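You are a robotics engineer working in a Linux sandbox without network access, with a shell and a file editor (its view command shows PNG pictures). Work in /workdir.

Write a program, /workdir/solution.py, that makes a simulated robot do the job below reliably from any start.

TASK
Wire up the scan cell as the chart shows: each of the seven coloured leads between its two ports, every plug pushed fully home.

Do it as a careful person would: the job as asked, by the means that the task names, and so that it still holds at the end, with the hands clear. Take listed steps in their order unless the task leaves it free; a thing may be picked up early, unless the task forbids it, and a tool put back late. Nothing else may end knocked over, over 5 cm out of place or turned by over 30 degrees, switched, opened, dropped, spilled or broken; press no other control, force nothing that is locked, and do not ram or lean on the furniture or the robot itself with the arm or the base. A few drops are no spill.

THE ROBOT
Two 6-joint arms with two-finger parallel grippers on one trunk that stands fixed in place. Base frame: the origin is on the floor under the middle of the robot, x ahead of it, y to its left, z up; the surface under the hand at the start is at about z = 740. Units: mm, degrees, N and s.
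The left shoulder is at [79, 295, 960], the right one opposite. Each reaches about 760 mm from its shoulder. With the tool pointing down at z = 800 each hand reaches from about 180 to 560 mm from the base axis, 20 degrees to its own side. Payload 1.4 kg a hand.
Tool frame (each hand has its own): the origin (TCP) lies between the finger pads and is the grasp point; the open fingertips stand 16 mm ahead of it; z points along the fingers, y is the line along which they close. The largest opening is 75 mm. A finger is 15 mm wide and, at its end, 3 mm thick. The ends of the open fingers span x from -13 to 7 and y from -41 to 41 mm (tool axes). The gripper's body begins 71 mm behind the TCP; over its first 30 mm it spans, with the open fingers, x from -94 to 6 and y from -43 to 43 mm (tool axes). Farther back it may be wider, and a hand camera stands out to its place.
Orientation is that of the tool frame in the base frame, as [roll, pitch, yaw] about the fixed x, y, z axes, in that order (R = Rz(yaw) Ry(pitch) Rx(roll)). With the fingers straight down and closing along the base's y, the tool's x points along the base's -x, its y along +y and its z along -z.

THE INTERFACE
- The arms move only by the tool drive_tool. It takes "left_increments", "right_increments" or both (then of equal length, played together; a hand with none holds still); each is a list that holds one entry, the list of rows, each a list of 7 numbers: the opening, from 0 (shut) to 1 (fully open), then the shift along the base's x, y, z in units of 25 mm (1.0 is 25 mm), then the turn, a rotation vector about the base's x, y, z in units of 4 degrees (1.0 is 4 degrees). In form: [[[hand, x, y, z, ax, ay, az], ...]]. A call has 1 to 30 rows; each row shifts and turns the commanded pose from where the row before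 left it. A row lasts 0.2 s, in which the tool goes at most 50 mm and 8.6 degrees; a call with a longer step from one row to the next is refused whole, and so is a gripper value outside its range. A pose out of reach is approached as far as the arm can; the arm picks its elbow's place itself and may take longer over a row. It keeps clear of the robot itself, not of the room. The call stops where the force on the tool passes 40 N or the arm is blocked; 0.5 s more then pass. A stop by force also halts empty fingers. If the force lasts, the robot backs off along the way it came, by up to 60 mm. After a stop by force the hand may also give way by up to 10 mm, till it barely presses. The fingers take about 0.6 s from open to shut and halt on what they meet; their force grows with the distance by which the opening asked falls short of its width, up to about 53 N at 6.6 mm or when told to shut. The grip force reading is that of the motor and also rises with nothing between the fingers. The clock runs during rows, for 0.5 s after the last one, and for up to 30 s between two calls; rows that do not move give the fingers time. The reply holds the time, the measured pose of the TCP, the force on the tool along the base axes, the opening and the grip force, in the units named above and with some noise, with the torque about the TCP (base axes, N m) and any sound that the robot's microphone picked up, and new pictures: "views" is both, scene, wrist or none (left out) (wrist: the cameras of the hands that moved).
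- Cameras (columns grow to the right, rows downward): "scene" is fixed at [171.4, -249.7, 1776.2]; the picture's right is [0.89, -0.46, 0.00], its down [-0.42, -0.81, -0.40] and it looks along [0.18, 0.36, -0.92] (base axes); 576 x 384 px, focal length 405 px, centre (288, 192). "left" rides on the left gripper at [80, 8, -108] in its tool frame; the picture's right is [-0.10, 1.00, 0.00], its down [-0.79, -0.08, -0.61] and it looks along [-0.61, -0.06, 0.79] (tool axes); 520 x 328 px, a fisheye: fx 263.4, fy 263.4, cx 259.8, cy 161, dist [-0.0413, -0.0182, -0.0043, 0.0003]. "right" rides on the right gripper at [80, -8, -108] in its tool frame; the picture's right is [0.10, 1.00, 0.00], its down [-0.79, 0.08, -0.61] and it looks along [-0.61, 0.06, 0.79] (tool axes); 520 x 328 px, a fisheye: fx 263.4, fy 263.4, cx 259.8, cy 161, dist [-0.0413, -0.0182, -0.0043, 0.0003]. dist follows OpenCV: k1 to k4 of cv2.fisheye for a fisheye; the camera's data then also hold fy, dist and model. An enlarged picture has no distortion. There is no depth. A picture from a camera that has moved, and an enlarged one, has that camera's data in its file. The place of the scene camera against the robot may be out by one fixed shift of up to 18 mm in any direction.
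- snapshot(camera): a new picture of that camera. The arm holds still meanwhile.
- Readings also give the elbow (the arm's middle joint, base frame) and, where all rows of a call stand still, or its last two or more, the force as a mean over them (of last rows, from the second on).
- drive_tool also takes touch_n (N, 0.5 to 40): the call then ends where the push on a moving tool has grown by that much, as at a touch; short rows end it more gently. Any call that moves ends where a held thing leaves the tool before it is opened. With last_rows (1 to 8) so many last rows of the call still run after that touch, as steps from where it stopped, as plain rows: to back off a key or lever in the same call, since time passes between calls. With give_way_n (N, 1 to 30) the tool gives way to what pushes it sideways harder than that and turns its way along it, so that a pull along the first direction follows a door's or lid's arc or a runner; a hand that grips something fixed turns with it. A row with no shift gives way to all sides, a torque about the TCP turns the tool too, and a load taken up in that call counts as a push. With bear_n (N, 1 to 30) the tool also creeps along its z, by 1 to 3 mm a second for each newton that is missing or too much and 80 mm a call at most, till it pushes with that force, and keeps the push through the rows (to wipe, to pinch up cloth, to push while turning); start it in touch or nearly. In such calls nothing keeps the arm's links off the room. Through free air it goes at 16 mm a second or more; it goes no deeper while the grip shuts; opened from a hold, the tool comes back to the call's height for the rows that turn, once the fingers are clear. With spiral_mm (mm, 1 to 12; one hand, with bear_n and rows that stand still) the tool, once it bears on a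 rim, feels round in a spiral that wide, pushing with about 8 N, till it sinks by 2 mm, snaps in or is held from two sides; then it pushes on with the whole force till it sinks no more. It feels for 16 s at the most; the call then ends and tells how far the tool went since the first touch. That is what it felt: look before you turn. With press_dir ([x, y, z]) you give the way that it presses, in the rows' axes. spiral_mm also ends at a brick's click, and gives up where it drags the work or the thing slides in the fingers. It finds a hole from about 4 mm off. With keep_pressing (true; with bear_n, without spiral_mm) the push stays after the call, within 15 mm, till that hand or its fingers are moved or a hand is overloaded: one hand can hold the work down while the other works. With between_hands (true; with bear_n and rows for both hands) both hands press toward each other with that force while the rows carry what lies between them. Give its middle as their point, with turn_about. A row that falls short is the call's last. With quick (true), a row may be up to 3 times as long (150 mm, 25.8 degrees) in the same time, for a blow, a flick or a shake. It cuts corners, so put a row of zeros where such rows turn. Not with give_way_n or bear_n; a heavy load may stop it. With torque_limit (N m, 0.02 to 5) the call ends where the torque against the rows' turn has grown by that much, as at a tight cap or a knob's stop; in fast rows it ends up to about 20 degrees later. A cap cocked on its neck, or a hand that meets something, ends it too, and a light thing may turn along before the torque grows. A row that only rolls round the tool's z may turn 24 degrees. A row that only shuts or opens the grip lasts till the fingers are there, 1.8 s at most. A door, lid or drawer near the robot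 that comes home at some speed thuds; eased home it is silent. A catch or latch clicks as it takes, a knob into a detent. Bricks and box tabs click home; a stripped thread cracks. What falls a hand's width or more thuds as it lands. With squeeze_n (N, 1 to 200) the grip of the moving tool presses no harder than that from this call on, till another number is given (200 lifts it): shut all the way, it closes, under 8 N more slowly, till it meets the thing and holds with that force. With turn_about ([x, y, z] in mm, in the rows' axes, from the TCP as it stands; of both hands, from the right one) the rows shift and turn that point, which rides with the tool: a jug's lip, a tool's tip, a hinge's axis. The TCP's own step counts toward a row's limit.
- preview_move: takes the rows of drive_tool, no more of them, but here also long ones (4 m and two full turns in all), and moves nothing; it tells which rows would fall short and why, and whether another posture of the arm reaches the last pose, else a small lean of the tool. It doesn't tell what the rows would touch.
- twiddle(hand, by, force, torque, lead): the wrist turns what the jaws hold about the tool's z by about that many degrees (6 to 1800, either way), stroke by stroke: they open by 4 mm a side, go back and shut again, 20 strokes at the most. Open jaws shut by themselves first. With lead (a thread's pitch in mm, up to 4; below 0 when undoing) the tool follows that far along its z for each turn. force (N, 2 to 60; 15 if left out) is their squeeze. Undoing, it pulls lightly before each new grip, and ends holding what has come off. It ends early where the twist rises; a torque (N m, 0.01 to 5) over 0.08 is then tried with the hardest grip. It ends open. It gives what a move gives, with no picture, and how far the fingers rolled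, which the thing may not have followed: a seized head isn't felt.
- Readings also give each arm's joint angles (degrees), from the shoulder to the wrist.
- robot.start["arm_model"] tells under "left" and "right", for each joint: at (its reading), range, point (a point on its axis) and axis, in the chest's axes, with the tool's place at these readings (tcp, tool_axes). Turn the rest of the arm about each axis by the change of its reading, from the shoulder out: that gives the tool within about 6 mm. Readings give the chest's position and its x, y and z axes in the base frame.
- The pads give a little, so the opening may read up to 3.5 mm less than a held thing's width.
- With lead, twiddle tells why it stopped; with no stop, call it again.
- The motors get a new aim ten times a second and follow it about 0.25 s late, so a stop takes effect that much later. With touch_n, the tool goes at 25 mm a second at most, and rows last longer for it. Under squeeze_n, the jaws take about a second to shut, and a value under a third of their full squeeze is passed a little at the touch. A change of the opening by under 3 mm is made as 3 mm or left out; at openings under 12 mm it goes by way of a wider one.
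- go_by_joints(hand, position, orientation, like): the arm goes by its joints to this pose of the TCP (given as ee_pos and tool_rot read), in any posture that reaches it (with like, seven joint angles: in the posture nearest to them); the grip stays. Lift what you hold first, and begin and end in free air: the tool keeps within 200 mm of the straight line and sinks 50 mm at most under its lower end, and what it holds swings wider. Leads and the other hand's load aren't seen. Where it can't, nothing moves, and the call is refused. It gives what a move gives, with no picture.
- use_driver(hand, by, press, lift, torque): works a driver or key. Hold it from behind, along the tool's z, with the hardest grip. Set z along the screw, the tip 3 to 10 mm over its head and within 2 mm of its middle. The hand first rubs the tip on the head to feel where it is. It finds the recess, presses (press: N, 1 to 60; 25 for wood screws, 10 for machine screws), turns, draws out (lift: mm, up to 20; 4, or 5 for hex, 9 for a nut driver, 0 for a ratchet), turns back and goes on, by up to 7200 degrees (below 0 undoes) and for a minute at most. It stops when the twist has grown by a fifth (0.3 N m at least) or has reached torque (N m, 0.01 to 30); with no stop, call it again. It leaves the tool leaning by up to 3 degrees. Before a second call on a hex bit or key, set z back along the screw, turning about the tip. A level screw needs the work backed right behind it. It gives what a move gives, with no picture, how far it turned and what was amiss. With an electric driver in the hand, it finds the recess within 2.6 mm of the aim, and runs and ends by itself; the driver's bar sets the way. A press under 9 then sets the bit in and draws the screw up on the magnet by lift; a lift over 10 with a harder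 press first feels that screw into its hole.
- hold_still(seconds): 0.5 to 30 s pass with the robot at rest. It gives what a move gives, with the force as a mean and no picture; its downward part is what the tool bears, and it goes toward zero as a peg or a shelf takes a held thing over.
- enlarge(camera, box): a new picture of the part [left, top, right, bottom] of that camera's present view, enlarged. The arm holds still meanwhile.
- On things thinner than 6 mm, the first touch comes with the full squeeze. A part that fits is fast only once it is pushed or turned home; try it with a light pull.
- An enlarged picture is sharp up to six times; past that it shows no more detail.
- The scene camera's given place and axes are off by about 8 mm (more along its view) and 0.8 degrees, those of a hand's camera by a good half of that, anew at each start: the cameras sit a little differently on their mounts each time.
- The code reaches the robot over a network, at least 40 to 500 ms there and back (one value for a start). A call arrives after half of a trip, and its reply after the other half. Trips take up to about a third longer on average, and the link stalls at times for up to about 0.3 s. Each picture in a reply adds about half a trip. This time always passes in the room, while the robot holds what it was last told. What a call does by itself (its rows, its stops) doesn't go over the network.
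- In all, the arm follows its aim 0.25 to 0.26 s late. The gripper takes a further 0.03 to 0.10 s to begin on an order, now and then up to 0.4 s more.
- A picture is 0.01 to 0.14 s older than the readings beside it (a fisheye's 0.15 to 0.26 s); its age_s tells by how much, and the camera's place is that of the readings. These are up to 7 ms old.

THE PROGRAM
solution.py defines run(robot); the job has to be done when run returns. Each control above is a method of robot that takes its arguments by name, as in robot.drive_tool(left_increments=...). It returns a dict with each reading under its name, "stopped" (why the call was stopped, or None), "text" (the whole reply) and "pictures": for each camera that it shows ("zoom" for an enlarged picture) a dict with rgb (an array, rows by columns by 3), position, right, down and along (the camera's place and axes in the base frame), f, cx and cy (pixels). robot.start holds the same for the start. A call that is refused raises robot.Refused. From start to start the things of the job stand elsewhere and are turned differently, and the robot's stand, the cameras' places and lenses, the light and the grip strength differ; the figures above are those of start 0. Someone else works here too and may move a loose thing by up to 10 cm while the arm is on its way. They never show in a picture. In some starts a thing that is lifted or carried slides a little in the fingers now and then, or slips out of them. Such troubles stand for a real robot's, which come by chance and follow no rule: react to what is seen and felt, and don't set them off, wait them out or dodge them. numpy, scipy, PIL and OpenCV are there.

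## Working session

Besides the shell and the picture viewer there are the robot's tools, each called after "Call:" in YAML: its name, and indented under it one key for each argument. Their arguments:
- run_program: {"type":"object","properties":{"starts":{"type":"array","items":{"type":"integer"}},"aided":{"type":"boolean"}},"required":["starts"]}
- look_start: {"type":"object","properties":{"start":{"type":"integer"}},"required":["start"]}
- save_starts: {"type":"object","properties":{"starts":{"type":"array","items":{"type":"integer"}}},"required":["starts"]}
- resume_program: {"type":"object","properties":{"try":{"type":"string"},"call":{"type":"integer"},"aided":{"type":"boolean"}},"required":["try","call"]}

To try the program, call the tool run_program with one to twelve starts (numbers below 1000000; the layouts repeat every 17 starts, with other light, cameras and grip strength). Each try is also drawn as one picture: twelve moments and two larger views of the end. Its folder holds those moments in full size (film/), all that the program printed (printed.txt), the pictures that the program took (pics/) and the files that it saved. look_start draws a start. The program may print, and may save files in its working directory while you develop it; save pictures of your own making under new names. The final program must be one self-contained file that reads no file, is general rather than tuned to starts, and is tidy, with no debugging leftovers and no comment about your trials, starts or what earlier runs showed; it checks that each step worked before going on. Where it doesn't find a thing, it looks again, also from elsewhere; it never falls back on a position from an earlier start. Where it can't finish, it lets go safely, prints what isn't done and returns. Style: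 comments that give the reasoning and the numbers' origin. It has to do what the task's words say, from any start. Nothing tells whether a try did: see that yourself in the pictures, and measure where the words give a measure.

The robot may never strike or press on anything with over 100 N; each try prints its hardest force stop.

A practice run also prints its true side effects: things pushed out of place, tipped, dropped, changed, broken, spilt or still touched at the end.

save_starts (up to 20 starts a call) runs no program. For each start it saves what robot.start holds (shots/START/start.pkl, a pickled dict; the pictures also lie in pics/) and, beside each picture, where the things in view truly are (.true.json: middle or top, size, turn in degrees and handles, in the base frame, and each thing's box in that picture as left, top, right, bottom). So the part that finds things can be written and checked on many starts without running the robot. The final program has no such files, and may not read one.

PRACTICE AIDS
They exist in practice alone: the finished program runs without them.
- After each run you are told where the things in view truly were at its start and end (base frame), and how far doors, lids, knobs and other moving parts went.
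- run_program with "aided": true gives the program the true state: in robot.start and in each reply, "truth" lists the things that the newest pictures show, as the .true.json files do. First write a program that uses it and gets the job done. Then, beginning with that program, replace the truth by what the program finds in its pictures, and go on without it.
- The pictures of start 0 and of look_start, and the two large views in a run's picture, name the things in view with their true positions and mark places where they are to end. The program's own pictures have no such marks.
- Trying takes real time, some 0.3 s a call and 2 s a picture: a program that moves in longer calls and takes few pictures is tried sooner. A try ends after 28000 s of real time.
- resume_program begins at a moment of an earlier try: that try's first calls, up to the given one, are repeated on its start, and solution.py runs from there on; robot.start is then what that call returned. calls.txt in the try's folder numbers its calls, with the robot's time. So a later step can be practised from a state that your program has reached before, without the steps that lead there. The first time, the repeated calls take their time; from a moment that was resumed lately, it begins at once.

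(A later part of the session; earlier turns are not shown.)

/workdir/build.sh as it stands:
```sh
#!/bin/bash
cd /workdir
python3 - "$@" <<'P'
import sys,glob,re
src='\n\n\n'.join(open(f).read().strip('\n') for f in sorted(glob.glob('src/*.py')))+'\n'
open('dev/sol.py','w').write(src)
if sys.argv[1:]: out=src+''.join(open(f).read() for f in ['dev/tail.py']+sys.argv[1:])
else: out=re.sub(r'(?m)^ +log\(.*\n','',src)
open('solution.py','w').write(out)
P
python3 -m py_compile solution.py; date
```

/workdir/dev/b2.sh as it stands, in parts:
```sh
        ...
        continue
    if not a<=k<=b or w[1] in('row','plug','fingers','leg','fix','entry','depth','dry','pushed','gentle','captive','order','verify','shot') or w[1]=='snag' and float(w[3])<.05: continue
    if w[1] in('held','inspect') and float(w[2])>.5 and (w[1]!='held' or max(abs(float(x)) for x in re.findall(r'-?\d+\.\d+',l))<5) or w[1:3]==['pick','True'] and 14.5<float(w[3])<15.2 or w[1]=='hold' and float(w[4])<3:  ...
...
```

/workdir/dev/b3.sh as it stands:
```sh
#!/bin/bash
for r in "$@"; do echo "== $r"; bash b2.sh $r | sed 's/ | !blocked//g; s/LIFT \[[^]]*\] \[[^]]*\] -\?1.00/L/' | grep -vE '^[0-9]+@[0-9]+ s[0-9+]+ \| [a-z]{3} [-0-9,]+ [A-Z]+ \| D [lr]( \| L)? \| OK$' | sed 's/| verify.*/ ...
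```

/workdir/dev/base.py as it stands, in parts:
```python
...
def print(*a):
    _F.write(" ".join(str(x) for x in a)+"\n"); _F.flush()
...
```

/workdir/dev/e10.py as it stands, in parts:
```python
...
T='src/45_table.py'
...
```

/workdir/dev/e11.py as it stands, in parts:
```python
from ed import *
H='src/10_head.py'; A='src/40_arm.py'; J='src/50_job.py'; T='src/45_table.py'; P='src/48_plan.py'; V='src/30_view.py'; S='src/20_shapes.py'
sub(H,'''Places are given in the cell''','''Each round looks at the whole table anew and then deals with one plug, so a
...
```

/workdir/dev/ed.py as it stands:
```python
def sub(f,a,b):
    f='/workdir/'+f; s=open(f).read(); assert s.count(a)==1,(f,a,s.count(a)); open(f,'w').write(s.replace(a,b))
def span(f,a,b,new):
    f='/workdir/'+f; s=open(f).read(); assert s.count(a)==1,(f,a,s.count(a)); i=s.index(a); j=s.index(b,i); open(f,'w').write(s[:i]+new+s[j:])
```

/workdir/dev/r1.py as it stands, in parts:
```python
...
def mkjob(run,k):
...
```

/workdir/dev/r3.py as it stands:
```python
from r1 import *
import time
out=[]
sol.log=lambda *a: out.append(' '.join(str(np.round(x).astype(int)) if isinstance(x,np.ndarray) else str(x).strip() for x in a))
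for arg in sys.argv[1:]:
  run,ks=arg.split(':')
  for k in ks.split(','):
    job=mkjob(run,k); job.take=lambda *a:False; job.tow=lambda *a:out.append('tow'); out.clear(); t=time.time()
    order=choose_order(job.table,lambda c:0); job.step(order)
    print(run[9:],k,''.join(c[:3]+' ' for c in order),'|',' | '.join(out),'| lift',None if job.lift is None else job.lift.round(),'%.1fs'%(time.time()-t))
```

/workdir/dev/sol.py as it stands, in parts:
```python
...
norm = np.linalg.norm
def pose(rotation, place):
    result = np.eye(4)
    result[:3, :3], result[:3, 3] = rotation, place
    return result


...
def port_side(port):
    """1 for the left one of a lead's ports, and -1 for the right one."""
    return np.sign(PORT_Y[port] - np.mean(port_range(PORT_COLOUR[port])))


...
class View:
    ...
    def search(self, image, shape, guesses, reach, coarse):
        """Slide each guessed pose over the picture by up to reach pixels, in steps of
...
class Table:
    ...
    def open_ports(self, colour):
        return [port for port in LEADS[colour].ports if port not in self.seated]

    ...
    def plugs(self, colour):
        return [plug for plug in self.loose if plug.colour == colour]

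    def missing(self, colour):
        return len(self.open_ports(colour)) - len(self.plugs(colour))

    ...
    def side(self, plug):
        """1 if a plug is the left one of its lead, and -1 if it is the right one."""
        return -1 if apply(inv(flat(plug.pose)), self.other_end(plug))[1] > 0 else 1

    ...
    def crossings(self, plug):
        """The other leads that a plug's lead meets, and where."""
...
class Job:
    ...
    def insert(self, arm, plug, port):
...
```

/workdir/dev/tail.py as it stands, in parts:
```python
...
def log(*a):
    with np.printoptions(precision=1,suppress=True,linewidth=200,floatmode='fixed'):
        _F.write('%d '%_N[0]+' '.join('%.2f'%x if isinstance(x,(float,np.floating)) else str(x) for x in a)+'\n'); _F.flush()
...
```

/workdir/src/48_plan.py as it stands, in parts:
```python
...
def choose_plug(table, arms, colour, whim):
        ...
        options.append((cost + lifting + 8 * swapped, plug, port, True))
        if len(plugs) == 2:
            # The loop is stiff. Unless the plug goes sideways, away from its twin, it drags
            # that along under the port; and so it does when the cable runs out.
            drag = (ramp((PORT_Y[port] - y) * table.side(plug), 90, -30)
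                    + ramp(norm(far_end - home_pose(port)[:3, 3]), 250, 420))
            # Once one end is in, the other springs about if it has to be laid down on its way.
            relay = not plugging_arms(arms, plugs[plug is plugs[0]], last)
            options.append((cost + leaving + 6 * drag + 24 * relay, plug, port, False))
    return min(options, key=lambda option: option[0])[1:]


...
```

```bash
cd /workdir/dev; cat r1.py; cat > r10.py <<'P'
# first plugs taken without lifting while crossing another lead: swapped?
from r1 import *
import re
for run in sys.argv[1:]:
    k=-1
    txt=open('/workdir/runs/%s/out.txt'%run).read().split('SURVEY')[1:]
    for k,t in enumerate(txt):
        m=re.search(r"CHOSE (\w+) \[([^\]]*)\] \('([A-Z ]+)', '(\w+)'\)",t)
        if not m or 'LIFT' in t or 'RESTART' in t or t.split('\n')[0].count(m[1][:3])<2: continue
        job=mkjob(run,str(k)); T=job.table; v=np.array(m[2].split(),float); port=(m[3],m[4])
        plug=min(T.plugs(m[1]),key=lambda p:norm(p.pose[:2,3]-v[:2])); met=T.crossings(plug)
        if met: print(run[9:],'L%d'%(int(run[9:])%17),k,m[1],v[[0,1,5]].round(),port[0][:4],'swapped' if T.side(plug)!=port_side(port) else '',list(met),'RELAY'*('RELAY' in t),flush=True)
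P
timeout 570 python3 r10.py 028_start{102,103,107,110,111,114,115,116,123,130,156} 027_start{91,92,95,121} 025_start{83,84}
```

```text
from show import *
import sol
sol.log=print
class R:
    def __init__(s,st): s.start=st
def mkjob(run,k):
    L=load(run); P=pictures(L); note=[r for r in L if r[0]=='note' and 'views' in r[2]][int(k)][2]
    job=Job(R(L[0][2])); t=job.table; t.seated=note['seated']
    for a in job.arms:
        c=[r[2] for r in L if r[0]=='cal' and r[2]['side']==a.side and r[1] in note['views']][-1]
        a.state=c['state']; a.angles=c['angles']; a.read=c['read']; a.points,a.axes,_=a.kinematics(a.angles)
    t.views=[view(P[n]) for n in note['views']]
    t.loose=[Plug(*p) for p in note['loose']]
    return job
if __name__=='__main__':
    job=mkjob('016_start6',6); a=job.arms[0]
    print(a.middle(),a.limits.T)
    for z in (450,520,560):
      for x in (-100,-150,-200,-250):
        print(z,x,' '.join('%d:%s'%(y,''.join('#' if a.reaches(hand_pose((x,y,z),0,l)) else '.' for l in (32,45,60,75,90,105))) for y in (-200,-150,-100,0,100,200,300,400)))
102 L0 10 purple [-161. -343.  -11.] SCAN  ['black'] 
107 L5 2 blue [-82. 166.  -5.] LINE  ['orange'] 
107 L5 5 yellow [-155. -139.  -22.] SCAN  ['orange', 'red'] 
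107 L5 11 red [-88. -43.  21.] SCAN swapped ['orange'] 
110 L8 1 blue [-158.  174.   18.] LINE  ['orange'] 
110 L8 13 purple [-174. -340.   26.] SCAN  ['black'] 
110 L8 14 purple [-155. -331.   22.] SCAN  ['red', 'black'] 
111 L9 7 purple [-111. -178.    6.] SCAN  ['black'] 
111 L9 13 red [-147.  -58.  -31.] POWE  ['orange'] RELAY
111 L9 14 red [-178.  -90.  -30.] POWE  ['orange'] 
114 L12 6 purple [-130. -426.  -10.] ROTA  ['black'] 
116 L14 5 red [ -57. -160.  -16.] POWE  ['yellow'] 
116 L14 9 purple [-135. -298.   -6.] SCAN  ['red', 'black'] 
123 L4 3 blue [-184.  230.    4.] LINE  ['orange'] 
123 L4 13 red [-34. -20. -22.] SCAN  ['orange', 'purple'] 
130 L11 1 blue [-90. 175.  21.] LINE  ['orange'] 
130 L11 3 yellow [-149. -108.   18.] LINE  ['red'] RELAY
130 L11 4 yellow [-146.  -18.    7.] LINE  ['red'] 
130 L11 7 purple [-111. -337.  -38.] SCAN  ['black'] 
130 L11 14 orange [-102.   80.  -55.] SIGN  ['blue', 'yellow', 'green'] RELAY
130 L11 15 orange [-140.   61.  -82.] SIGN  ['blue', 'yellow', 'green', 'purple'] RELAY
156 L3 1 blue [-88. 187.  34.] LINE  ['orange'] 
156 L3 3 yellow [ -82. -145.  -36.] SCAN swapped ['red'] 
156 L3 5 purple [-132. -378.  -19.] SCAN  ['black'] 
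156 L3 7 black [-106. -258.  -47.] POWE  ['purple'] 
156 L3 11 red [-65.  -4. -32.] SCAN  ['blue', 'yellow', 'orange', 'black'] RELAY
91 L6 1 blue [-63. 168. -12.] LINE  ['green'] 
91 L6 3 yellow [-130. -123.   -4.] SCAN swapped ['red'] 
92 L7 2 yellow [-102. -113.  -32.] SCAN swapped ['red'] 
92 L7 9 red [-74. -37. -12.] SCAN swapped ['orange', 'purple'] 
121 L2 1 blue [-71. 170.  23.] LINE  ['orange', 'red'] 
121 L2 7 red [ -33. -103.  -27.] POWE  ['orange'] 
83 L15 2 blue [-77. 215. -13.] LINE  ['green', 'orange'] 
84 L16 4 yellow [-174. -117.  -43.] SCAN  ['red'] 
84 L16 12 purple [-160. -320.    5.] SCAN  ['black'] 
84 L16 18 orange [-144.  140.  -26.] SCAN  ['blue', 'yellow'] 
```

```bash
cd /workdir/dev; cat > /tmp/e.py <<'P'
import sys; sys.path.insert(0,'/workdir/dev')
from ed import *
f='src/48_plan.py'
sub(f,'''            options.append((cost + leaving + 6 * drag + 24 * relay, plug, port, False))
''','''            # The twist is a noose for any lead that it lies in.
            noose = swapped and bool(met)
            options.append((cost + leaving + 6 * drag + 24 * relay + 10 * noose, plug, port, False))
''')
sub(f,'''    return min(options, key=lambda option: option[0])[1:]
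''','''    log("options", *("%.0f:%.0f>%s%s" % (o[0], o[1].pose[1, 3], o[2][0][:2], "L" * o[3]) for o in options))
    return min(options, key=lambda option: option[0])[1:]
''')
P
python3 /tmp/e.py; cat > exp.py <<'P'
_co=choose_order
def choose_order(table,failures):
    return tuple(c for c in ('yellow','red') if table.open_ports(c) and table.missing(c)<2)
Job.verify=lambda self: True
ROUNDS=7
P
sed -i "s/'captive','order'/'captive','options','order'/" b2.sh
cd ..; bash build.sh dev/exp.py; cd dev; python3 r3.py 028_start156:3 027_start91:3 027_start92:2,9 028_start107:11
```

```text
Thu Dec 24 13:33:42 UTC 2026
156 3 yel red pur ora gre bla  | options 30:-176>SCL 7:-176>SC 40:-176>LIL 25:-176>LI 39:-145>SCL 12:-145>SC 29:-145>LIL 6:-145>LI | CHOSE yellow [ -82 -145    0    0    0  -36] ('LINE SENSOR', 'SYNC') | DIRECT left 32 0 True | lift None 0.8s
91 3 yel red pur ora gre bla  | options 40:-123>SCL 13:-123>SC 30:-123>LIL 7:-123>LI 35:-165>SCL 12:-165>SC 45:-165>LIL 30:-165>LI | CHOSE yellow [-130 -123    0    0    0   -4] ('LINE SENSOR', 'SYNC') | DIRECT left 32 0 True | lift None 0.9s
92 2 yel pur bla red ora blu gre  | options 30:-149>SCL 7:-149>SC 40:-149>LIL 24:-149>LI 39:-113>SCL 12:-113>SC 29:-113>LIL 6:-113>LI | CHOSE yellow [-102 -113    0    0    0  -32] ('LINE SENSOR', 'SYNC') | DIRECT left 32 0 True | lift None 1.3s
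92 9 red ora blu gre  | options 46:-37>SCL 39:-37>SC 36:-37>POL 31:-37>PO 39:-11>SCL 34:-11>SC 49:-11>POL 50:-11>PO | CHOSE red [-74 -37   0   0   0 -12] ('POWER SUPPLY', 'A') | DIRECT right 32 0 True | lift None 0.8s
107 11 red ora gre  | options 39:-43>SCL 14:-43>SC 29:-43>POL 5:-43>PO 36:-3>SCL 13:-3>SC 46:-3>POL 29:-3>PO | CHOSE red [-88 -43   0   0   0  21] ('POWER SUPPLY', 'A') | DIRECT right 32 0 True | lift None 0.8s
```

Call:
run_program:
  starts: [3,20,37,6,7,92]

```text
start 3: the program ran to its end; ended at 372 s after 155 calls; force stops 0; side effects: none; picture: runs/030_start3/film.png
truly, at the start (base frame, mm): blue lead middle [374.0, 143.0, 743.0]; blue plug middle [471.0, 233.0, 746.0], turned -56.0 degrees; blue plug middle [494.0, 198.0, 746.0], turned -57.0 degrees; yellow lead middle [356.0, -42.0, 743.0]; yellow plug middle [478.0, -101.0, 746.0], turned -126.0 degrees; yellow plug middle [449.0, -132.0, 746.0], turned -119.0 degrees; green lead middle [317.0, 315.0, 743.0]; green plug middle [448.0, 338.0, 746.0], turned -89.0 degrees; green plug middle [449.0, 296.0, 746.0], turned -89.0 degrees; orange lead middle [301.0, 84.0, 744.0]; orange plug middle [428.0, 111.0, 747.0], turned -88.0 degrees; orange plug middle [434.0, 69.0, 746.0], turned -88.0 degrees; purple lead middle [294.0, -296.0, 743.0]; purple plug middle [424.0, -333.0, 746.0], turned -110.0 degrees; purple plug middle [397.0, -363.0, 746.0], turned -108.0 degrees; red lead middle [342.0, -17.0, 745.0]
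truly, at the end (base frame, mm): blue lead middle [374.0, 144.0, 743.0]; blue plug middle [472.0, 232.0, 746.0], turned -57.0 degrees; blue plug middle [495.0, 197.0, 746.0], turned -59.0 degrees; yellow lead middle [459.0, 212.0, 759.0]; yellow plug middle [545.0, 334.0, 772.0], turned -90.0 degrees; yellow plug middle [543.0, 105.0, 772.0], turned -91.0 degrees; green lead middle [317.0, 315.0, 743.0]; green plug middle [448.0, 338.0, 746.0], turned -89.0 degrees; green plug middle [449.0, 296.0, 746.0], turned -89.0 degrees; orange lead middle [302.0, 92.0, 744.0]; orange plug middle [427.0, 131.0, 747.0], turned -79.0 degrees; orange plug middle [430.0, 114.0, 746.0], turned -73.0 degrees; purple lead middle [295.0, -295.0, 743.0]; purple plug middle [424.0, -333.0, 746.0], turned -110.0 degrees; purple plug middle [397.0, -363.0, 746.0], turned -108.0 degrees; red lead middle [432.0, 30.0, 746.0]
Not done: no blue plug in LINE SENSOR DATA
Not done: no green plug in LIGHT GATE OUT
Not done: no blue plug in SCAN CONTROLLER DATA
Not done: no green plug in SCAN CONTROLLER GATE
Not done: no orange plug in SCAN CONTROLLER LAMP
Not done: no purple plug in SCAN CONTROLLER STAGE
Not done: no red plug in SCAN CONTROLLER POWER
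Not done: no orange plug in SIGNAL LAMP IN
Not done: no purple plug in ROTARY STAGE USB
Not done: no black plug in ROTARY STAGE POWER
Not done: no black plug in POWER SUPPLY B

start 20: the program ran to its end; ended at 447 s after 185 calls; force stops 1, the hardest at 40 N; side effects: none; picture: runs/030_start20/film.png
truly, at the start (base frame, mm): blue lead middle [374.0, 143.0, 743.0]; blue plug middle [471.0, 233.0, 746.0], turned -56.0 degrees; blue plug middle [494.0, 198.0, 746.0], turned -57.0 degrees; yellow lead middle [356.0, -42.0, 743.0]; yellow plug middle [478.0, -101.0, 746.0], turned -126.0 degrees; yellow plug middle [449.0, -132.0, 746.0], turned -119.0 degrees; green lead middle [317.0, 315.0, 743.0]; green plug middle [448.0, 338.0, 746.0], turned -89.0 degrees; green plug middle [449.0, 296.0, 746.0], turned -89.0 degrees; orange lead middle [301.0, 84.0, 744.0]; orange plug middle [428.0, 111.0, 747.0], turned -88.0 degrees; orange plug middle [434.0, 69.0, 746.0], turned -88.0 degrees; purple lead middle [294.0, -296.0, 743.0]; purple plug middle [424.0, -333.0, 746.0], turned -110.0 degrees; purple plug middle [397.0, -363.0, 746.0], turned -108.0 degrees; red lead middle [342.0, -17.0, 745.0]
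truly, at the end (base frame, mm): blue lead middle [373.0, 146.0, 743.0]; blue plug middle [470.0, 234.0, 746.0], turned -63.0 degrees; blue plug middle [495.0, 197.0, 746.0], turned -59.0 degrees; yellow lead middle [431.0, 212.0, 755.0]; yellow plug middle [545.0, 333.0, 772.0], turned -33.0 degrees; yellow plug middle [545.0, 105.0, 772.0], turned -90.0 degrees; green lead middle [317.0, 315.0, 743.0]; green plug middle [448.0, 338.0, 746.0], turned -89.0 degrees; green plug middle [449.0, 296.0, 746.0], turned -89.0 degrees; orange lead middle [307.0, 75.0, 744.0]; orange plug middle [428.0, 114.0, 747.0], turned -85.0 degrees; orange plug middle [439.0, 97.0, 746.0], turned -70.0 degrees; purple lead middle [294.0, -296.0, 743.0]; purple plug middle [424.0, -333.0, 746.0], turned -110.0 degrees; purple plug middle [397.0, -363.0, 746.0], turned -108.0 degrees; red lead middle [509.0, -181.0, 751.0]
Not done: no blue plug in LINE SENSOR DATA
Not done: no green plug in LIGHT GATE OUT
Not done: no blue plug in SCAN CONTROLLER DATA
Not done: no green plug in SCAN CONTROLLER GATE
Not done: no orange plug in SCAN CONTROLLER LAMP
Not done: no purple plug in SCAN CONTROLLER STAGE
Not done: no red plug in SCAN CONTROLLER POWER
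Not done: no orange plug in SIGNAL LAMP IN
Not done: no purple plug in ROTARY STAGE USB
Not done: no black plug in ROTARY STAGE POWER
Not done: no black plug in POWER SUPPLY B

start 37: the program ran to its end; ended at 343 s after 165 calls; force stops 1, the hardest at 41 N; side effects: none; picture: runs/030_start37/film.png
truly, at the start (base frame, mm): blue lead middle [374.0, 143.0, 743.0]; blue plug middle [471.0, 233.0, 746.0], turned -56.0 degrees; blue plug middle [494.0, 198.0, 746.0], turned -57.0 degrees; yellow lead middle [356.0, -42.0, 743.0]; yellow plug middle [478.0, -101.0, 746.0], turned -126.0 degrees; yellow plug middle [449.0, -132.0, 746.0], turned -119.0 degrees; green lead middle [317.0, 315.0, 743.0]; green plug middle [448.0, 338.0, 746.0], turned -89.0 degrees; green plug middle [449.0, 296.0, 746.0], turned -89.0 degrees; orange lead middle [301.0, 84.0, 744.0]; orange plug middle [428.0, 111.0, 747.0], turned -88.0 degrees; orange plug middle [434.0, 69.0, 746.0], turned -88.0 degrees; purple lead middle [294.0, -296.0, 743.0]; purple plug middle [424.0, -333.0, 746.0], turned -110.0 degrees; purple plug middle [397.0, -363.0, 746.0], turned -108.0 degrees; red lead middle [342.0, -17.0, 745.0]
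truly, at the end (base frame, mm): blue lead middle [373.0, 145.0, 743.0]; blue plug middle [469.0, 235.0, 746.0], turned -60.0 degrees; blue plug middle [495.0, 197.0, 746.0], turned -57.0 degrees; yellow lead middle [449.0, 221.0, 765.0]; yellow plug middle [545.0, 334.0, 772.0], turned -90.0 degrees; yellow plug middle [545.0, 105.0, 772.0], turned -90.0 degrees; green lead middle [316.0, 310.0, 743.0]; green plug middle [448.0, 338.0, 746.0], turned -89.0 degrees; green plug middle [444.0, 284.0, 746.0], turned -85.0 degrees; orange lead middle [301.0, 96.0, 744.0]; orange plug middle [427.0, 117.0, 747.0], turned -92.0 degrees; orange plug middle [433.0, 99.0, 746.0], turned -83.0 degrees; purple lead middle [294.0, -296.0, 743.0]; purple plug middle [424.0, -333.0, 746.0], turned -110.0 degrees; purple plug middle [397.0, -363.0, 746.0], turned -108.0 degrees; red lead middle [341.0, 145.0, 757.0]
Not done: no blue plug in LINE SENSOR DATA
Not done: no green plug in LIGHT GATE OUT
Not done: no blue plug in SCAN CONTROLLER DATA
Not done: no green plug in SCAN CONTROLLER GATE
Not done: no orange plug in SCAN CONTROLLER LAMP
Not done: no purple plug in SCAN CONTROLLER STAGE
Not done: no red plug in SCAN CONTROLLER POWER
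Not done: no orange plug in SIGNAL LAMP IN
Not done: no purple plug in ROTARY STAGE USB
Not done: no black plug in ROTARY STAGE POWER
Not done: no red plug in POWER SUPPLY A
Not done: no black plug in POWER SUPPLY B

start 6: the program ran to its end; ended at 276 s after 132 calls; force stops 0; side effects: none; picture: runs/030_start6/film.png
truly, at the start (base frame, mm): blue lead middle [371.0, 262.0, 744.0]; blue plug middle [497.0, 263.0, 746.0], turned -101.0 degrees; blue plug middle [502.0, 223.0, 746.0], turned -99.0 degrees; yellow lead middle [298.0, -38.0, 743.0]; yellow plug middle [430.0, -28.0, 746.0], turned -95.0 degrees; yellow plug middle [426.0, -70.0, 746.0], turned -95.0 degrees; green lead middle [321.0, 314.0, 744.0]; green plug middle [442.0, 375.0, 746.0], turned -72.0 degrees; green plug middle [449.0, 335.0, 746.0], turned -71.0 degrees; orange lead middle [382.0, 98.0, 743.0]; orange plug middle [498.0, 161.0, 746.0], turned -71.0 degrees; orange plug middle [512.0, 122.0, 746.0], turned -71.0 degrees; purple lead middle [340.0, -391.0, 743.0]; purple plug middle [434.0, -301.0, 746.0], turned -56.0 degrees; purple plug middle [458.0, -336.0, 746.0], turned -56.0 degrees; red lead middle [378.0, -21.0, 744.0]
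truly, at the end (base frame, mm): blue lead middle [372.0, 265.0, 743.0]; blue plug middle [498.0, 264.0, 746.0], turned -108.0 degrees; blue plug middle [502.0, 223.0, 746.0], turned -99.0 degrees; yellow lead middle [433.0, 256.0, 766.0]; yellow plug middle [545.0, 383.0, 772.0], turned -89.0 degrees; yellow plug middle [545.0, 155.0, 772.0], turned -90.0 degrees; green lead middle [326.0, 312.0, 744.0]; green plug middle [442.0, 375.0, 746.0], turned -72.0 degrees; green plug middle [464.0, 303.0, 746.0], turned -89.0 degrees; orange lead middle [382.0, 98.0, 743.0]; orange plug middle [498.0, 161.0, 746.0], turned -71.0 degrees; orange plug middle [512.0, 122.0, 746.0], turned -71.0 degrees; purple lead middle [340.0, -391.0, 743.0]; purple plug middle [434.0, -301.0, 746.0], turned -56.0 degrees; purple plug middle [458.0, -336.0, 746.0], turned -56.0 degrees; red lead middle [499.0, -183.0, 768.0]
Not done: no blue plug in LINE SENSOR DATA
Not done: no green plug in LIGHT GATE OUT
Not done: no blue plug in SCAN CONTROLLER DATA
Not done: no green plug in SCAN CONTROLLER GATE
Not done: no orange plug in SCAN CONTROLLER LAMP
Not done: no purple plug in SCAN CONTROLLER STAGE
Not done: no orange plug in SIGNAL LAMP IN
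Not done: no purple plug in ROTARY STAGE USB
Not done: no black plug in ROTARY STAGE POWER
Not done: no black plug in POWER SUPPLY B

start 7: the program ran to its end; ended at 253 s after 128 calls; force stops 1, the hardest at 41 N; side effects: none; picture: runs/030_start7/film.png
truly, at the start (base frame, mm): blue lead middle [276.0, 101.0, 744.0]; blue plug middle [385.0, 176.0, 746.0], turned -62.0 degrees; blue plug middle [403.0, 138.0, 747.0], turned -65.0 degrees; yellow lead middle [336.0, -67.0, 745.0]; yellow plug middle [458.0, -119.0, 746.0], turned -122.0 degrees; yellow plug middle [435.0, -155.0, 746.0], turned -118.0 degrees; green lead middle [390.0, 212.0, 743.0]; green plug middle [499.0, 179.0, 746.0], turned -89.0 degrees; green plug middle [500.0, 137.0, 746.0], turned -89.0 degrees; orange lead middle [378.0, 85.0, 743.0]; orange plug middle [511.0, 83.0, 746.0], turned -100.0 degrees; orange plug middle [502.0, 42.0, 746.0], turned -100.0 degrees; purple lead middle [350.0, -353.0, 743.0]; purple plug middle [477.0, -378.0, 746.0], turned -110.0 degrees; purple plug middle [463.0, -417.0, 746.0], turned -110.0 degrees; red lead middle [376.0, -42.0, 745.0]
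truly, at the end (base frame, mm): blue lead middle [281.0, 96.0, 744.0]; blue plug middle [385.0, 176.0, 746.0], turned -62.0 degrees; blue plug middle [411.0, 133.0, 747.0], turned -62.0 degrees; yellow lead middle [429.0, 172.0, 756.0]; yellow plug middle [545.0, 284.0, 772.0], turned -90.0 degrees; yellow plug middle [545.0, 55.0, 772.0], turned -91.0 degrees; green lead middle [390.0, 213.0, 743.0]; green plug middle [499.0, 179.0, 746.0], turned -89.0 degrees; green plug middle [500.0, 137.0, 746.0], turned -89.0 degrees; orange lead middle [378.0, 85.0, 743.0]; orange plug middle [511.0, 83.0, 746.0], turned -100.0 degrees; orange plug middle [502.0, 42.0, 746.0], turned -99.0 degrees; purple lead middle [365.0, -351.0, 743.0]; purple plug middle [500.0, -386.0, 746.0], turned -109.0 degrees; purple plug middle [463.0, -417.0, 746.0], turned -110.0 degrees; red lead middle [471.0, -254.0, 761.0]
Not done: no blue plug in LINE SENSOR DATA
Not done: no green plug in LIGHT GATE OUT
Not done: no blue plug in SCAN CONTROLLER DATA
Not done: no green plug in SCAN CONTROLLER GATE
Not done: no orange plug in SCAN CONTROLLER LAMP
Not done: no purple plug in SCAN CONTROLLER STAGE
Not done: no orange plug in SIGNAL LAMP IN
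Not done: no purple plug in ROTARY STAGE USB
Not done: no black plug in ROTARY STAGE POWER
Not done: no black plug in POWER SUPPLY B

start 92: the program ran to its end; ended at 258 s after 123 calls; force stops 0; side effects: none; picture: runs/030_start92/film.png
truly, at the start (base frame, mm): blue lead middle [276.0, 101.0, 744.0]; blue plug middle [385.0, 176.0, 746.0], turned -62.0 degrees; blue plug middle [403.0, 138.0, 747.0], turned -65.0 degrees; yellow lead middle [336.0, -67.0, 745.0]; yellow plug middle [458.0, -119.0, 746.0], turned -122.0 degrees; yellow plug middle [435.0, -155.0, 746.0], turned -118.0 degrees; green lead middle [390.0, 212.0, 743.0]; green plug middle [499.0, 179.0, 746.0], turned -89.0 degrees; green plug middle [500.0, 137.0, 746.0], turned -89.0 degrees; orange lead middle [378.0, 85.0, 743.0]; orange plug middle [511.0, 83.0, 746.0], turned -100.0 degrees; orange plug middle [502.0, 42.0, 746.0], turned -100.0 degrees; purple lead middle [350.0, -353.0, 743.0]; purple plug middle [477.0, -378.0, 746.0], turned -110.0 degrees; purple plug middle [463.0, -417.0, 746.0], turned -110.0 degrees; red lead middle [376.0, -42.0, 745.0]
truly, at the end (base frame, mm): blue lead middle [279.0, 99.0, 744.0]; blue plug middle [385.0, 176.0, 746.0], turned -62.0 degrees; blue plug middle [410.0, 131.0, 747.0], turned -63.0 degrees; yellow lead middle [430.0, 172.0, 756.0]; yellow plug middle [545.0, 284.0, 772.0], turned -90.0 degrees; yellow plug middle [545.0, 55.0, 772.0], turned -91.0 degrees; green lead middle [390.0, 212.0, 743.0]; green plug middle [499.0, 179.0, 746.0], turned -89.0 degrees; green plug middle [500.0, 137.0, 746.0], turned -89.0 degrees; orange lead middle [378.0, 86.0, 743.0]; orange plug middle [511.0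, 83.0, 746.0], turned -100.0 degrees; orange plug middle [502.0, 42.0, 746.0], turned -99.0 degrees; purple lead middle [350.0, -353.0, 743.0]; purple plug middle [477.0, -378.0, 746.0], turned -110.0 degrees; purple plug middle [463.0, -417.0, 746.0], turned -110.0 degrees; red lead middle [440.0, -253.0, 755.0]
Not done: no blue plug in LINE SENSOR DATA
Not done: no green plug in LIGHT GATE OUT
Not done: no blue plug in SCAN CONTROLLER DATA
Not done: no green plug in SCAN CONTROLLER GATE
Not done: no orange plug in SCAN CONTROLLER LAMP
Not done: no purple plug in SCAN CONTROLLER STAGE
Not done: no orange plug in SIGNAL LAMP IN
Not done: no purple plug in ROTARY STAGE USB
Not done: no black plug in ROTARY STAGE POWER
Not done: no black plug in POWER SUPPLY B
```

```bash
cd /workdir/dev; for s in 3 20 37 6 7 92; do echo -n "== $s"; bash b2.sh 030_start$s | sed 's/ | !blocked//g; s/LIFT \[[^]]*\] \[[^]]*\] -\?1.00/L/; s/ | hold [^|]*| / | /' | cut -c1-200; done; python3 top.py 3 0.5 030_start3:1-3 030_start6:0-2 030_start7:0-2
```

```text
== 3
0@16 s0+14 | yel -82,-144,-36 LSS | D l | OK
1@39 s1+13 | yel -192,-26,-86 SCS | D l | OK
2@61 s2+12 | red -150,34,-97 PSA | RELAY left 32 0 [-150 10 0]
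3@80 s2+12 | red -150,-17,-33 PSA | D r | L | !pop | top [-0 0 -2] 14.70 | OK
4@107 s2+12 | yel -30,48,22 LSS | TOW l 14.50 [-106 7 0] [-60 -30 0]
5@120 s2+12 | yel -29,49,29 LSS | TOW l 10.47 [-60 23 3] [-60 -30 0]
6@134 s2+12 | yel -66,67,30 LSS | D l | !pop | OK | cpu 71.94
== 20
0@16 s0+14 | yel -82,-144,-36 LSS | D l | OK
1@40 s1+13 | yel -192,-27,-84 SCS | D l | OK
2@62 s2+12 | red -159,35,-91 PSA | RELAY left 32 0 [-150 10 0] | hold 32 8 6.85 0.00 0 32
3@82 s2+12 | red -152,-19,-33 PSA | D r | L | !force on 40 N | ASIDE [-45 -30 0] 0.00
4@105 s2+12 | red -193,-57,-38 PSA | D r | SQUARED 43.04 17.80 | L | !pop | top [5 7 -4] 14.70 | top [3 6 -1] 14.70 | OK
5@137 s2+12 | RESTART | yel -15,60,0 SCS | D l | !pop | L | top [1 -3 2] 15.00 | !thud | OK
6@166 s2+12 | yel -189,143,30 LSS | D l | pick True 11.90 | OK | cpu 78.08
== 37
0@16 s0+14 | yel -82,-144,-36 LSS | D l | OK
1@39 s1+13 | yel -194,-24,-85 SCS | D l | OK
2@61 s2+12 | red -158,33,-102 PSA | RELAY left 32 0 [-150 10 0] | hold 32 8 3.77 0.00 0 32
3@81 s2+12 | red -154,-19,-34 PSA | D r | L | !force on 41 N | ASIDE [-45 -30 0] 0.00
4@103 s2+12 | red -171,193,-46 SCP | RELAY left 32 0 [-190 10 0] | !pop
5@124 s1+13 | yel -154,166,38 LSS | D l | held 0.94 [1 0 1 0 -11 0] 0.00 | ASIDE [15 60 0] 0.00
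6@147 s1+13 | yel -90,344,6 LSS | D l | OK | cpu 76.24
== 6
0@16 s0+14 | yel -130,-124,-5 LSS | D l | OK
1@40 s1+13 | yel -158,-82,-80 SCS | D l | OK
2@64 s2+12 | red -53,-27,-42 SCP | D l | L | top [0 0 -2] 14.80 | OK
3@91 s3+11 | red -130,-219,-92 PSA | RELAY left 32 0 [-90 -190 0]
4@111 s3+11 | red -96,-192,-10 PSA | D r | OK
5@132 s4+10 | cpu 39.15
== 7
0@16 s0+14 | yel -102,-113,-32 LSS | D l | !force on 41 N | MISSED | OK
1@48 s1+13 | yel -170,-29,-76 SCS | D l | MISSED | OK
2@79 s2+12 | red -72,-4,-33 SCP | D r | OK
3@103 s3+11 | red -66,-33,58 PSA | D r | OK
4@128 s4+10 | cpu 47.99
== 92
0@16 s0+14 | yel -102,-113,-32 LSS | D l | MISSED | OK
1@48 s1+13 | yel -190,-31,-84 SCS | D l | OK
2@69 s2+12 | red -71,-33,-24 PSA | D r | L | top [0 2 0] 14.80 | OK
3@99 s3+11 | red -126,-181,47 SCP | D r | OK
4@123 s4+10 | cpu 44.10
```

View /workdir/tmp/a.png

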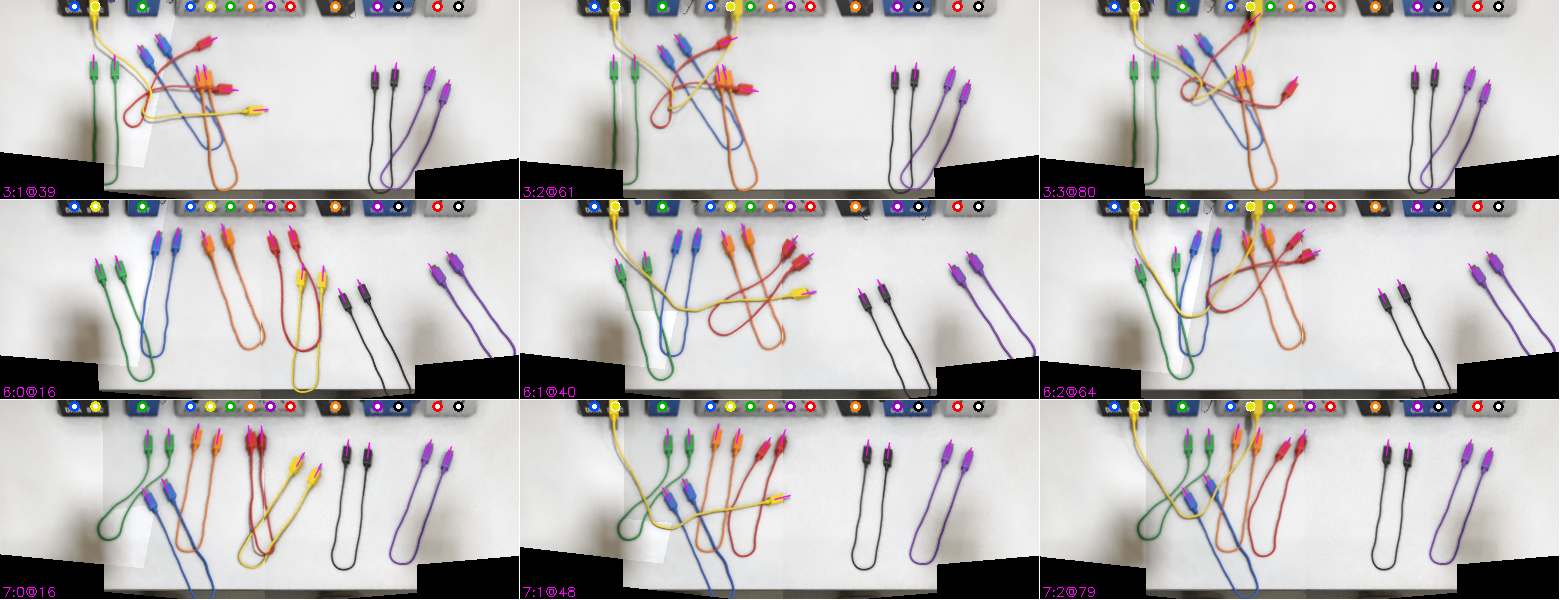

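```bash
cd /workdir/dev; cp ../old/src_v10/48_plan.py ../src/48_plan.py; cat > exp.py <<'P'
_bu=burial
def burial(colour,plug):
    return _bu(colour,plug)+15*(colour=='yellow' and plug.colour=='red')
P
cd ..; bash build.sh dev/exp.py
```

```text
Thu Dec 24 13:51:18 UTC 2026
```

Call:
run_program:
  starts: [3,20,37,88]

```text
start 3: the program ran to its end; ended at 1179 s after 560 calls; force stops 0; side effects: none; picture: runs/031_start3/film.png
truly, at the start (base frame, mm): blue lead middle [374.0, 143.0, 743.0]; blue plug middle [471.0, 233.0, 746.0], turned -56.0 degrees; blue plug middle [494.0, 198.0, 746.0], turned -57.0 degrees; yellow lead middle [356.0, -42.0, 743.0]; yellow plug middle [478.0, -101.0, 746.0], turned -126.0 degrees; yellow plug middle [449.0, -132.0, 746.0], turned -119.0 degrees; green lead middle [317.0, 315.0, 743.0]; green plug middle [448.0, 338.0, 746.0], turned -89.0 degrees; green plug middle [449.0, 296.0, 746.0], turned -89.0 degrees; orange lead middle [301.0, 84.0, 744.0]; orange plug middle [428.0, 111.0, 747.0], turned -88.0 degrees; orange plug middle [434.0, 69.0, 746.0], turned -88.0 degrees; purple lead middle [294.0, -296.0, 743.0]; purple plug middle [424.0, -333.0, 746.0], turned -110.0 degrees; purple plug middle [397.0, -363.0, 746.0], turned -108.0 degrees; red lead middle [342.0, -17.0, 745.0]
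truly, at the end (base frame, mm): blue lead middle [430.0, 260.0, 752.0]; blue plug middle [545.0, 376.0, 772.0], turned -90.0 degrees; blue plug middle [544.0, 145.0, 772.0], turned -90.0 degrees; yellow lead middle [428.0, 218.0, 754.0]; yellow plug middle [545.0, 334.0, 772.0], turned -90.0 degrees; yellow plug middle [545.0, 105.0, 772.0], turned -90.0 degrees; green lead middle [421.0, 147.0, 754.0]; green plug middle [545.0, 240.0, 772.0], turned -89.0 degrees; green plug middle [545.0, 65.0, 772.0], turned -90.0 degrees; orange lead middle [421.0, -56.0, 758.0]; orange plug middle [545.0, 25.0, 772.0], turned -90.0 degrees; orange plug middle [545.0, -145.0, 772.0], turned -91.0 degrees; purple lead middle [427.0, -122.0, 762.0]; purple plug middle [542.0, -15.0, 773.0], turned -90.0 degrees; purple plug middle [542.0, -229.0, 772.0], turned -90.0 degrees; red lead middle [440.0, -202.0, 755.0]

start 20: the program ran to its end; ended at 2711 s after 1293 calls; force stops 2, the hardest at 41 N; side effects: none; picture: runs/031_start20/film.png
truly, at the start (base frame, mm): blue lead middle [374.0, 143.0, 743.0]; blue plug middle [471.0, 233.0, 746.0], turned -56.0 degrees; blue plug middle [494.0, 198.0, 746.0], turned -57.0 degrees; yellow lead middle [356.0, -42.0, 743.0]; yellow plug middle [478.0, -101.0, 746.0], turned -126.0 degrees; yellow plug middle [449.0, -132.0, 746.0], turned -119.0 degrees; green lead middle [317.0, 315.0, 743.0]; green plug middle [448.0, 338.0, 746.0], turned -89.0 degrees; green plug middle [449.0, 296.0, 746.0], turned -89.0 degrees; orange lead middle [301.0, 84.0, 744.0]; orange plug middle [428.0, 111.0, 747.0], turned -88.0 degrees; orange plug middle [434.0, 69.0, 746.0], turned -88.0 degrees; purple lead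 middle [294.0, -296.0, 743.0]; purple plug middle [424.0, -333.0, 746.0], turned -110.0 degrees; purple plug middle [397.0, -363.0, 746.0], turned -108.0 degrees; red lead middle [342.0, -17.0, 745.0]
truly, at the end (base frame, mm): blue lead middle [430.0, 260.0, 751.0]; blue plug middle [545.0, 376.0, 772.0], turned -90.0 degrees; blue plug middle [545.0, 145.0, 772.0], turned -90.0 degrees; yellow lead middle [431.0, 221.0, 754.0]; yellow plug middle [545.0, 334.0, 772.0], turned -90.0 degrees; yellow plug middle [545.0, 105.0, 772.0], turned -90.0 degrees; green lead middle [421.0, 148.0, 755.0]; green plug middle [545.0, 240.0, 772.0], turned -89.0 degrees; green plug middle [545.0, 65.0, 772.0], turned -90.0 degrees; orange lead middle [433.0, -93.0, 773.0]; orange plug middle [544.0, 25.0, 772.0], turned -89.0 degrees; orange plug middle [543.0, -145.0, 772.0], turned -90.0 degrees; purple lead middle [387.0, -46.0, 776.0]; purple plug middle [521.0, 2.0, 758.0], turned -120.0 degrees; purple plug middle [390.0, -149.0, 790.0], turned 171.0 degrees; red lead middle [408.0, -294.0, 775.0]
Not done: no purple plug in SCAN CONTROLLER STAGE
Not done: no red plug in SCAN CONTROLLER POWER
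Not done: no purple plug in ROTARY STAGE USB
Not done: no black plug in ROTARY STAGE POWER
Not done: no black plug in POWER SUPPLY B

start 37: the program ran to its end; ended at 2482 s after 1256 calls; force stops 3, the hardest at 41 N; side effects: none; picture: runs/031_start37/film.png
truly, at the start (base frame, mm): blue lead middle [374.0, 143.0, 743.0]; blue plug middle [471.0, 233.0, 746.0], turned -56.0 degrees; blue plug middle [494.0, 198.0, 746.0], turned -57.0 degrees; yellow lead middle [356.0, -42.0, 743.0]; yellow plug middle [478.0, -101.0, 746.0], turned -126.0 degrees; yellow plug middle [449.0, -132.0, 746.0], turned -119.0 degrees; green lead middle [317.0, 315.0, 743.0]; green plug middle [448.0, 338.0, 746.0], turned -89.0 degrees; green plug middle [449.0, 296.0, 746.0], turned -89.0 degrees; orange lead middle [301.0, 84.0, 744.0]; orange plug middle [428.0, 111.0, 747.0], turned -88.0 degrees; orange plug middle [434.0, 69.0, 746.0], turned -88.0 degrees; purple lead middle [294.0, -296.0, 743.0]; purple plug middle [424.0, -333.0, 746.0], turned -110.0 degrees; purple plug middle [397.0, -363.0, 746.0], turned -108.0 degrees; red lead middle [342.0, -17.0, 745.0]
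truly, at the end (base frame, mm): blue lead middle [524.0, 235.0, 800.0]; blue plug middle [545.0, 145.0, 772.0], turned 90.0 degrees; blue plug middle [545.0, 376.0, 772.0], turned -90.0 degrees; yellow lead middle [446.0, 220.0, 759.0]; yellow plug middle [545.0, 105.0, 772.0], turned -91.0 degrees; yellow plug middle [545.0, 333.0, 772.0], turned -89.0 degrees; green lead middle [421.0, 146.0, 760.0]; green plug middle [545.0, 240.0, 772.0], turned 19.0 degrees; green plug middle [545.0, 65.0, 772.0], turned -90.0 degrees; orange lead middle [428.0, -54.0, 761.0]; orange plug middle [545.0, 25.0, 772.0], turned -90.0 degrees; orange plug middle [545.0, -145.0, 772.0], turned -90.0 degrees; purple lead middle [432.0, -140.0, 764.0]; purple plug middle [541.0, -18.0, 773.0], turned -82.0 degrees; purple plug middle [542.0, -229.0, 771.0], turned -90.0 degrees; red lead middle [442.0, -191.0, 762.0]
Not done: no black plug in ROTARY STAGE POWER

start 88: the program ran to its end; ended at 1195 s after 582 calls; force stops 0; side effects: none; picture: runs/031_start88/film.png
truly, at the start (base frame, mm): blue lead middle [374.0, 143.0, 743.0]; blue plug middle [471.0, 233.0, 746.0], turned -56.0 degrees; blue plug middle [494.0, 198.0, 746.0], turned -57.0 degrees; yellow lead middle [356.0, -42.0, 743.0]; yellow plug middle [478.0, -101.0, 746.0], turned -126.0 degrees; yellow plug middle [449.0, -132.0, 746.0], turned -119.0 degrees; green lead middle [317.0, 315.0, 743.0]; green plug middle [448.0, 338.0, 746.0], turned -89.0 degrees; green plug middle [449.0, 296.0, 746.0], turned -89.0 degrees; orange lead middle [301.0, 84.0, 744.0]; orange plug middle [428.0, 111.0, 747.0], turned -88.0 degrees; orange plug middle [434.0, 69.0, 746.0], turned -88.0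 degrees; purple lead middle [294.0, -296.0, 743.0]; purple plug middle [424.0, -333.0, 746.0], turned -110.0 degrees; purple plug middle [397.0, -363.0, 746.0], turned -108.0 degrees; red lead middle [342.0, -17.0, 745.0]
truly, at the end (base frame, mm): blue lead middle [429.0, 260.0, 754.0]; blue plug middle [545.0, 376.0, 772.0], turned -90.0 degrees; blue plug middle [545.0, 145.0, 772.0], turned -90.0 degrees; yellow lead middle [432.0, 222.0, 755.0]; yellow plug middle [545.0, 105.0, 772.0], turned -90.0 degrees; yellow plug middle [545.0, 334.0, 772.0], turned 90.0 degrees; green lead middle [422.0, 150.0, 754.0]; green plug middle [545.0, 240.0, 772.0], turned -90.0 degrees; green plug middle [545.0, 65.0, 772.0], turned -90.0 degrees; orange lead middle [421.0, -60.0, 754.0]; orange plug middle [545.0, 25.0, 772.0], turned -90.0 degrees; orange plug middle [545.0, -145.0, 772.0], turned -90.0 degrees; purple lead middle [429.0, -122.0, 766.0]; purple plug middle [542.0, -15.0, 773.0], turned -90.0 degrees; purple plug middle [541.0, -228.0, 773.0], turned -92.0 degrees; red lead middle [449.0, -181.0, 751.0]
```

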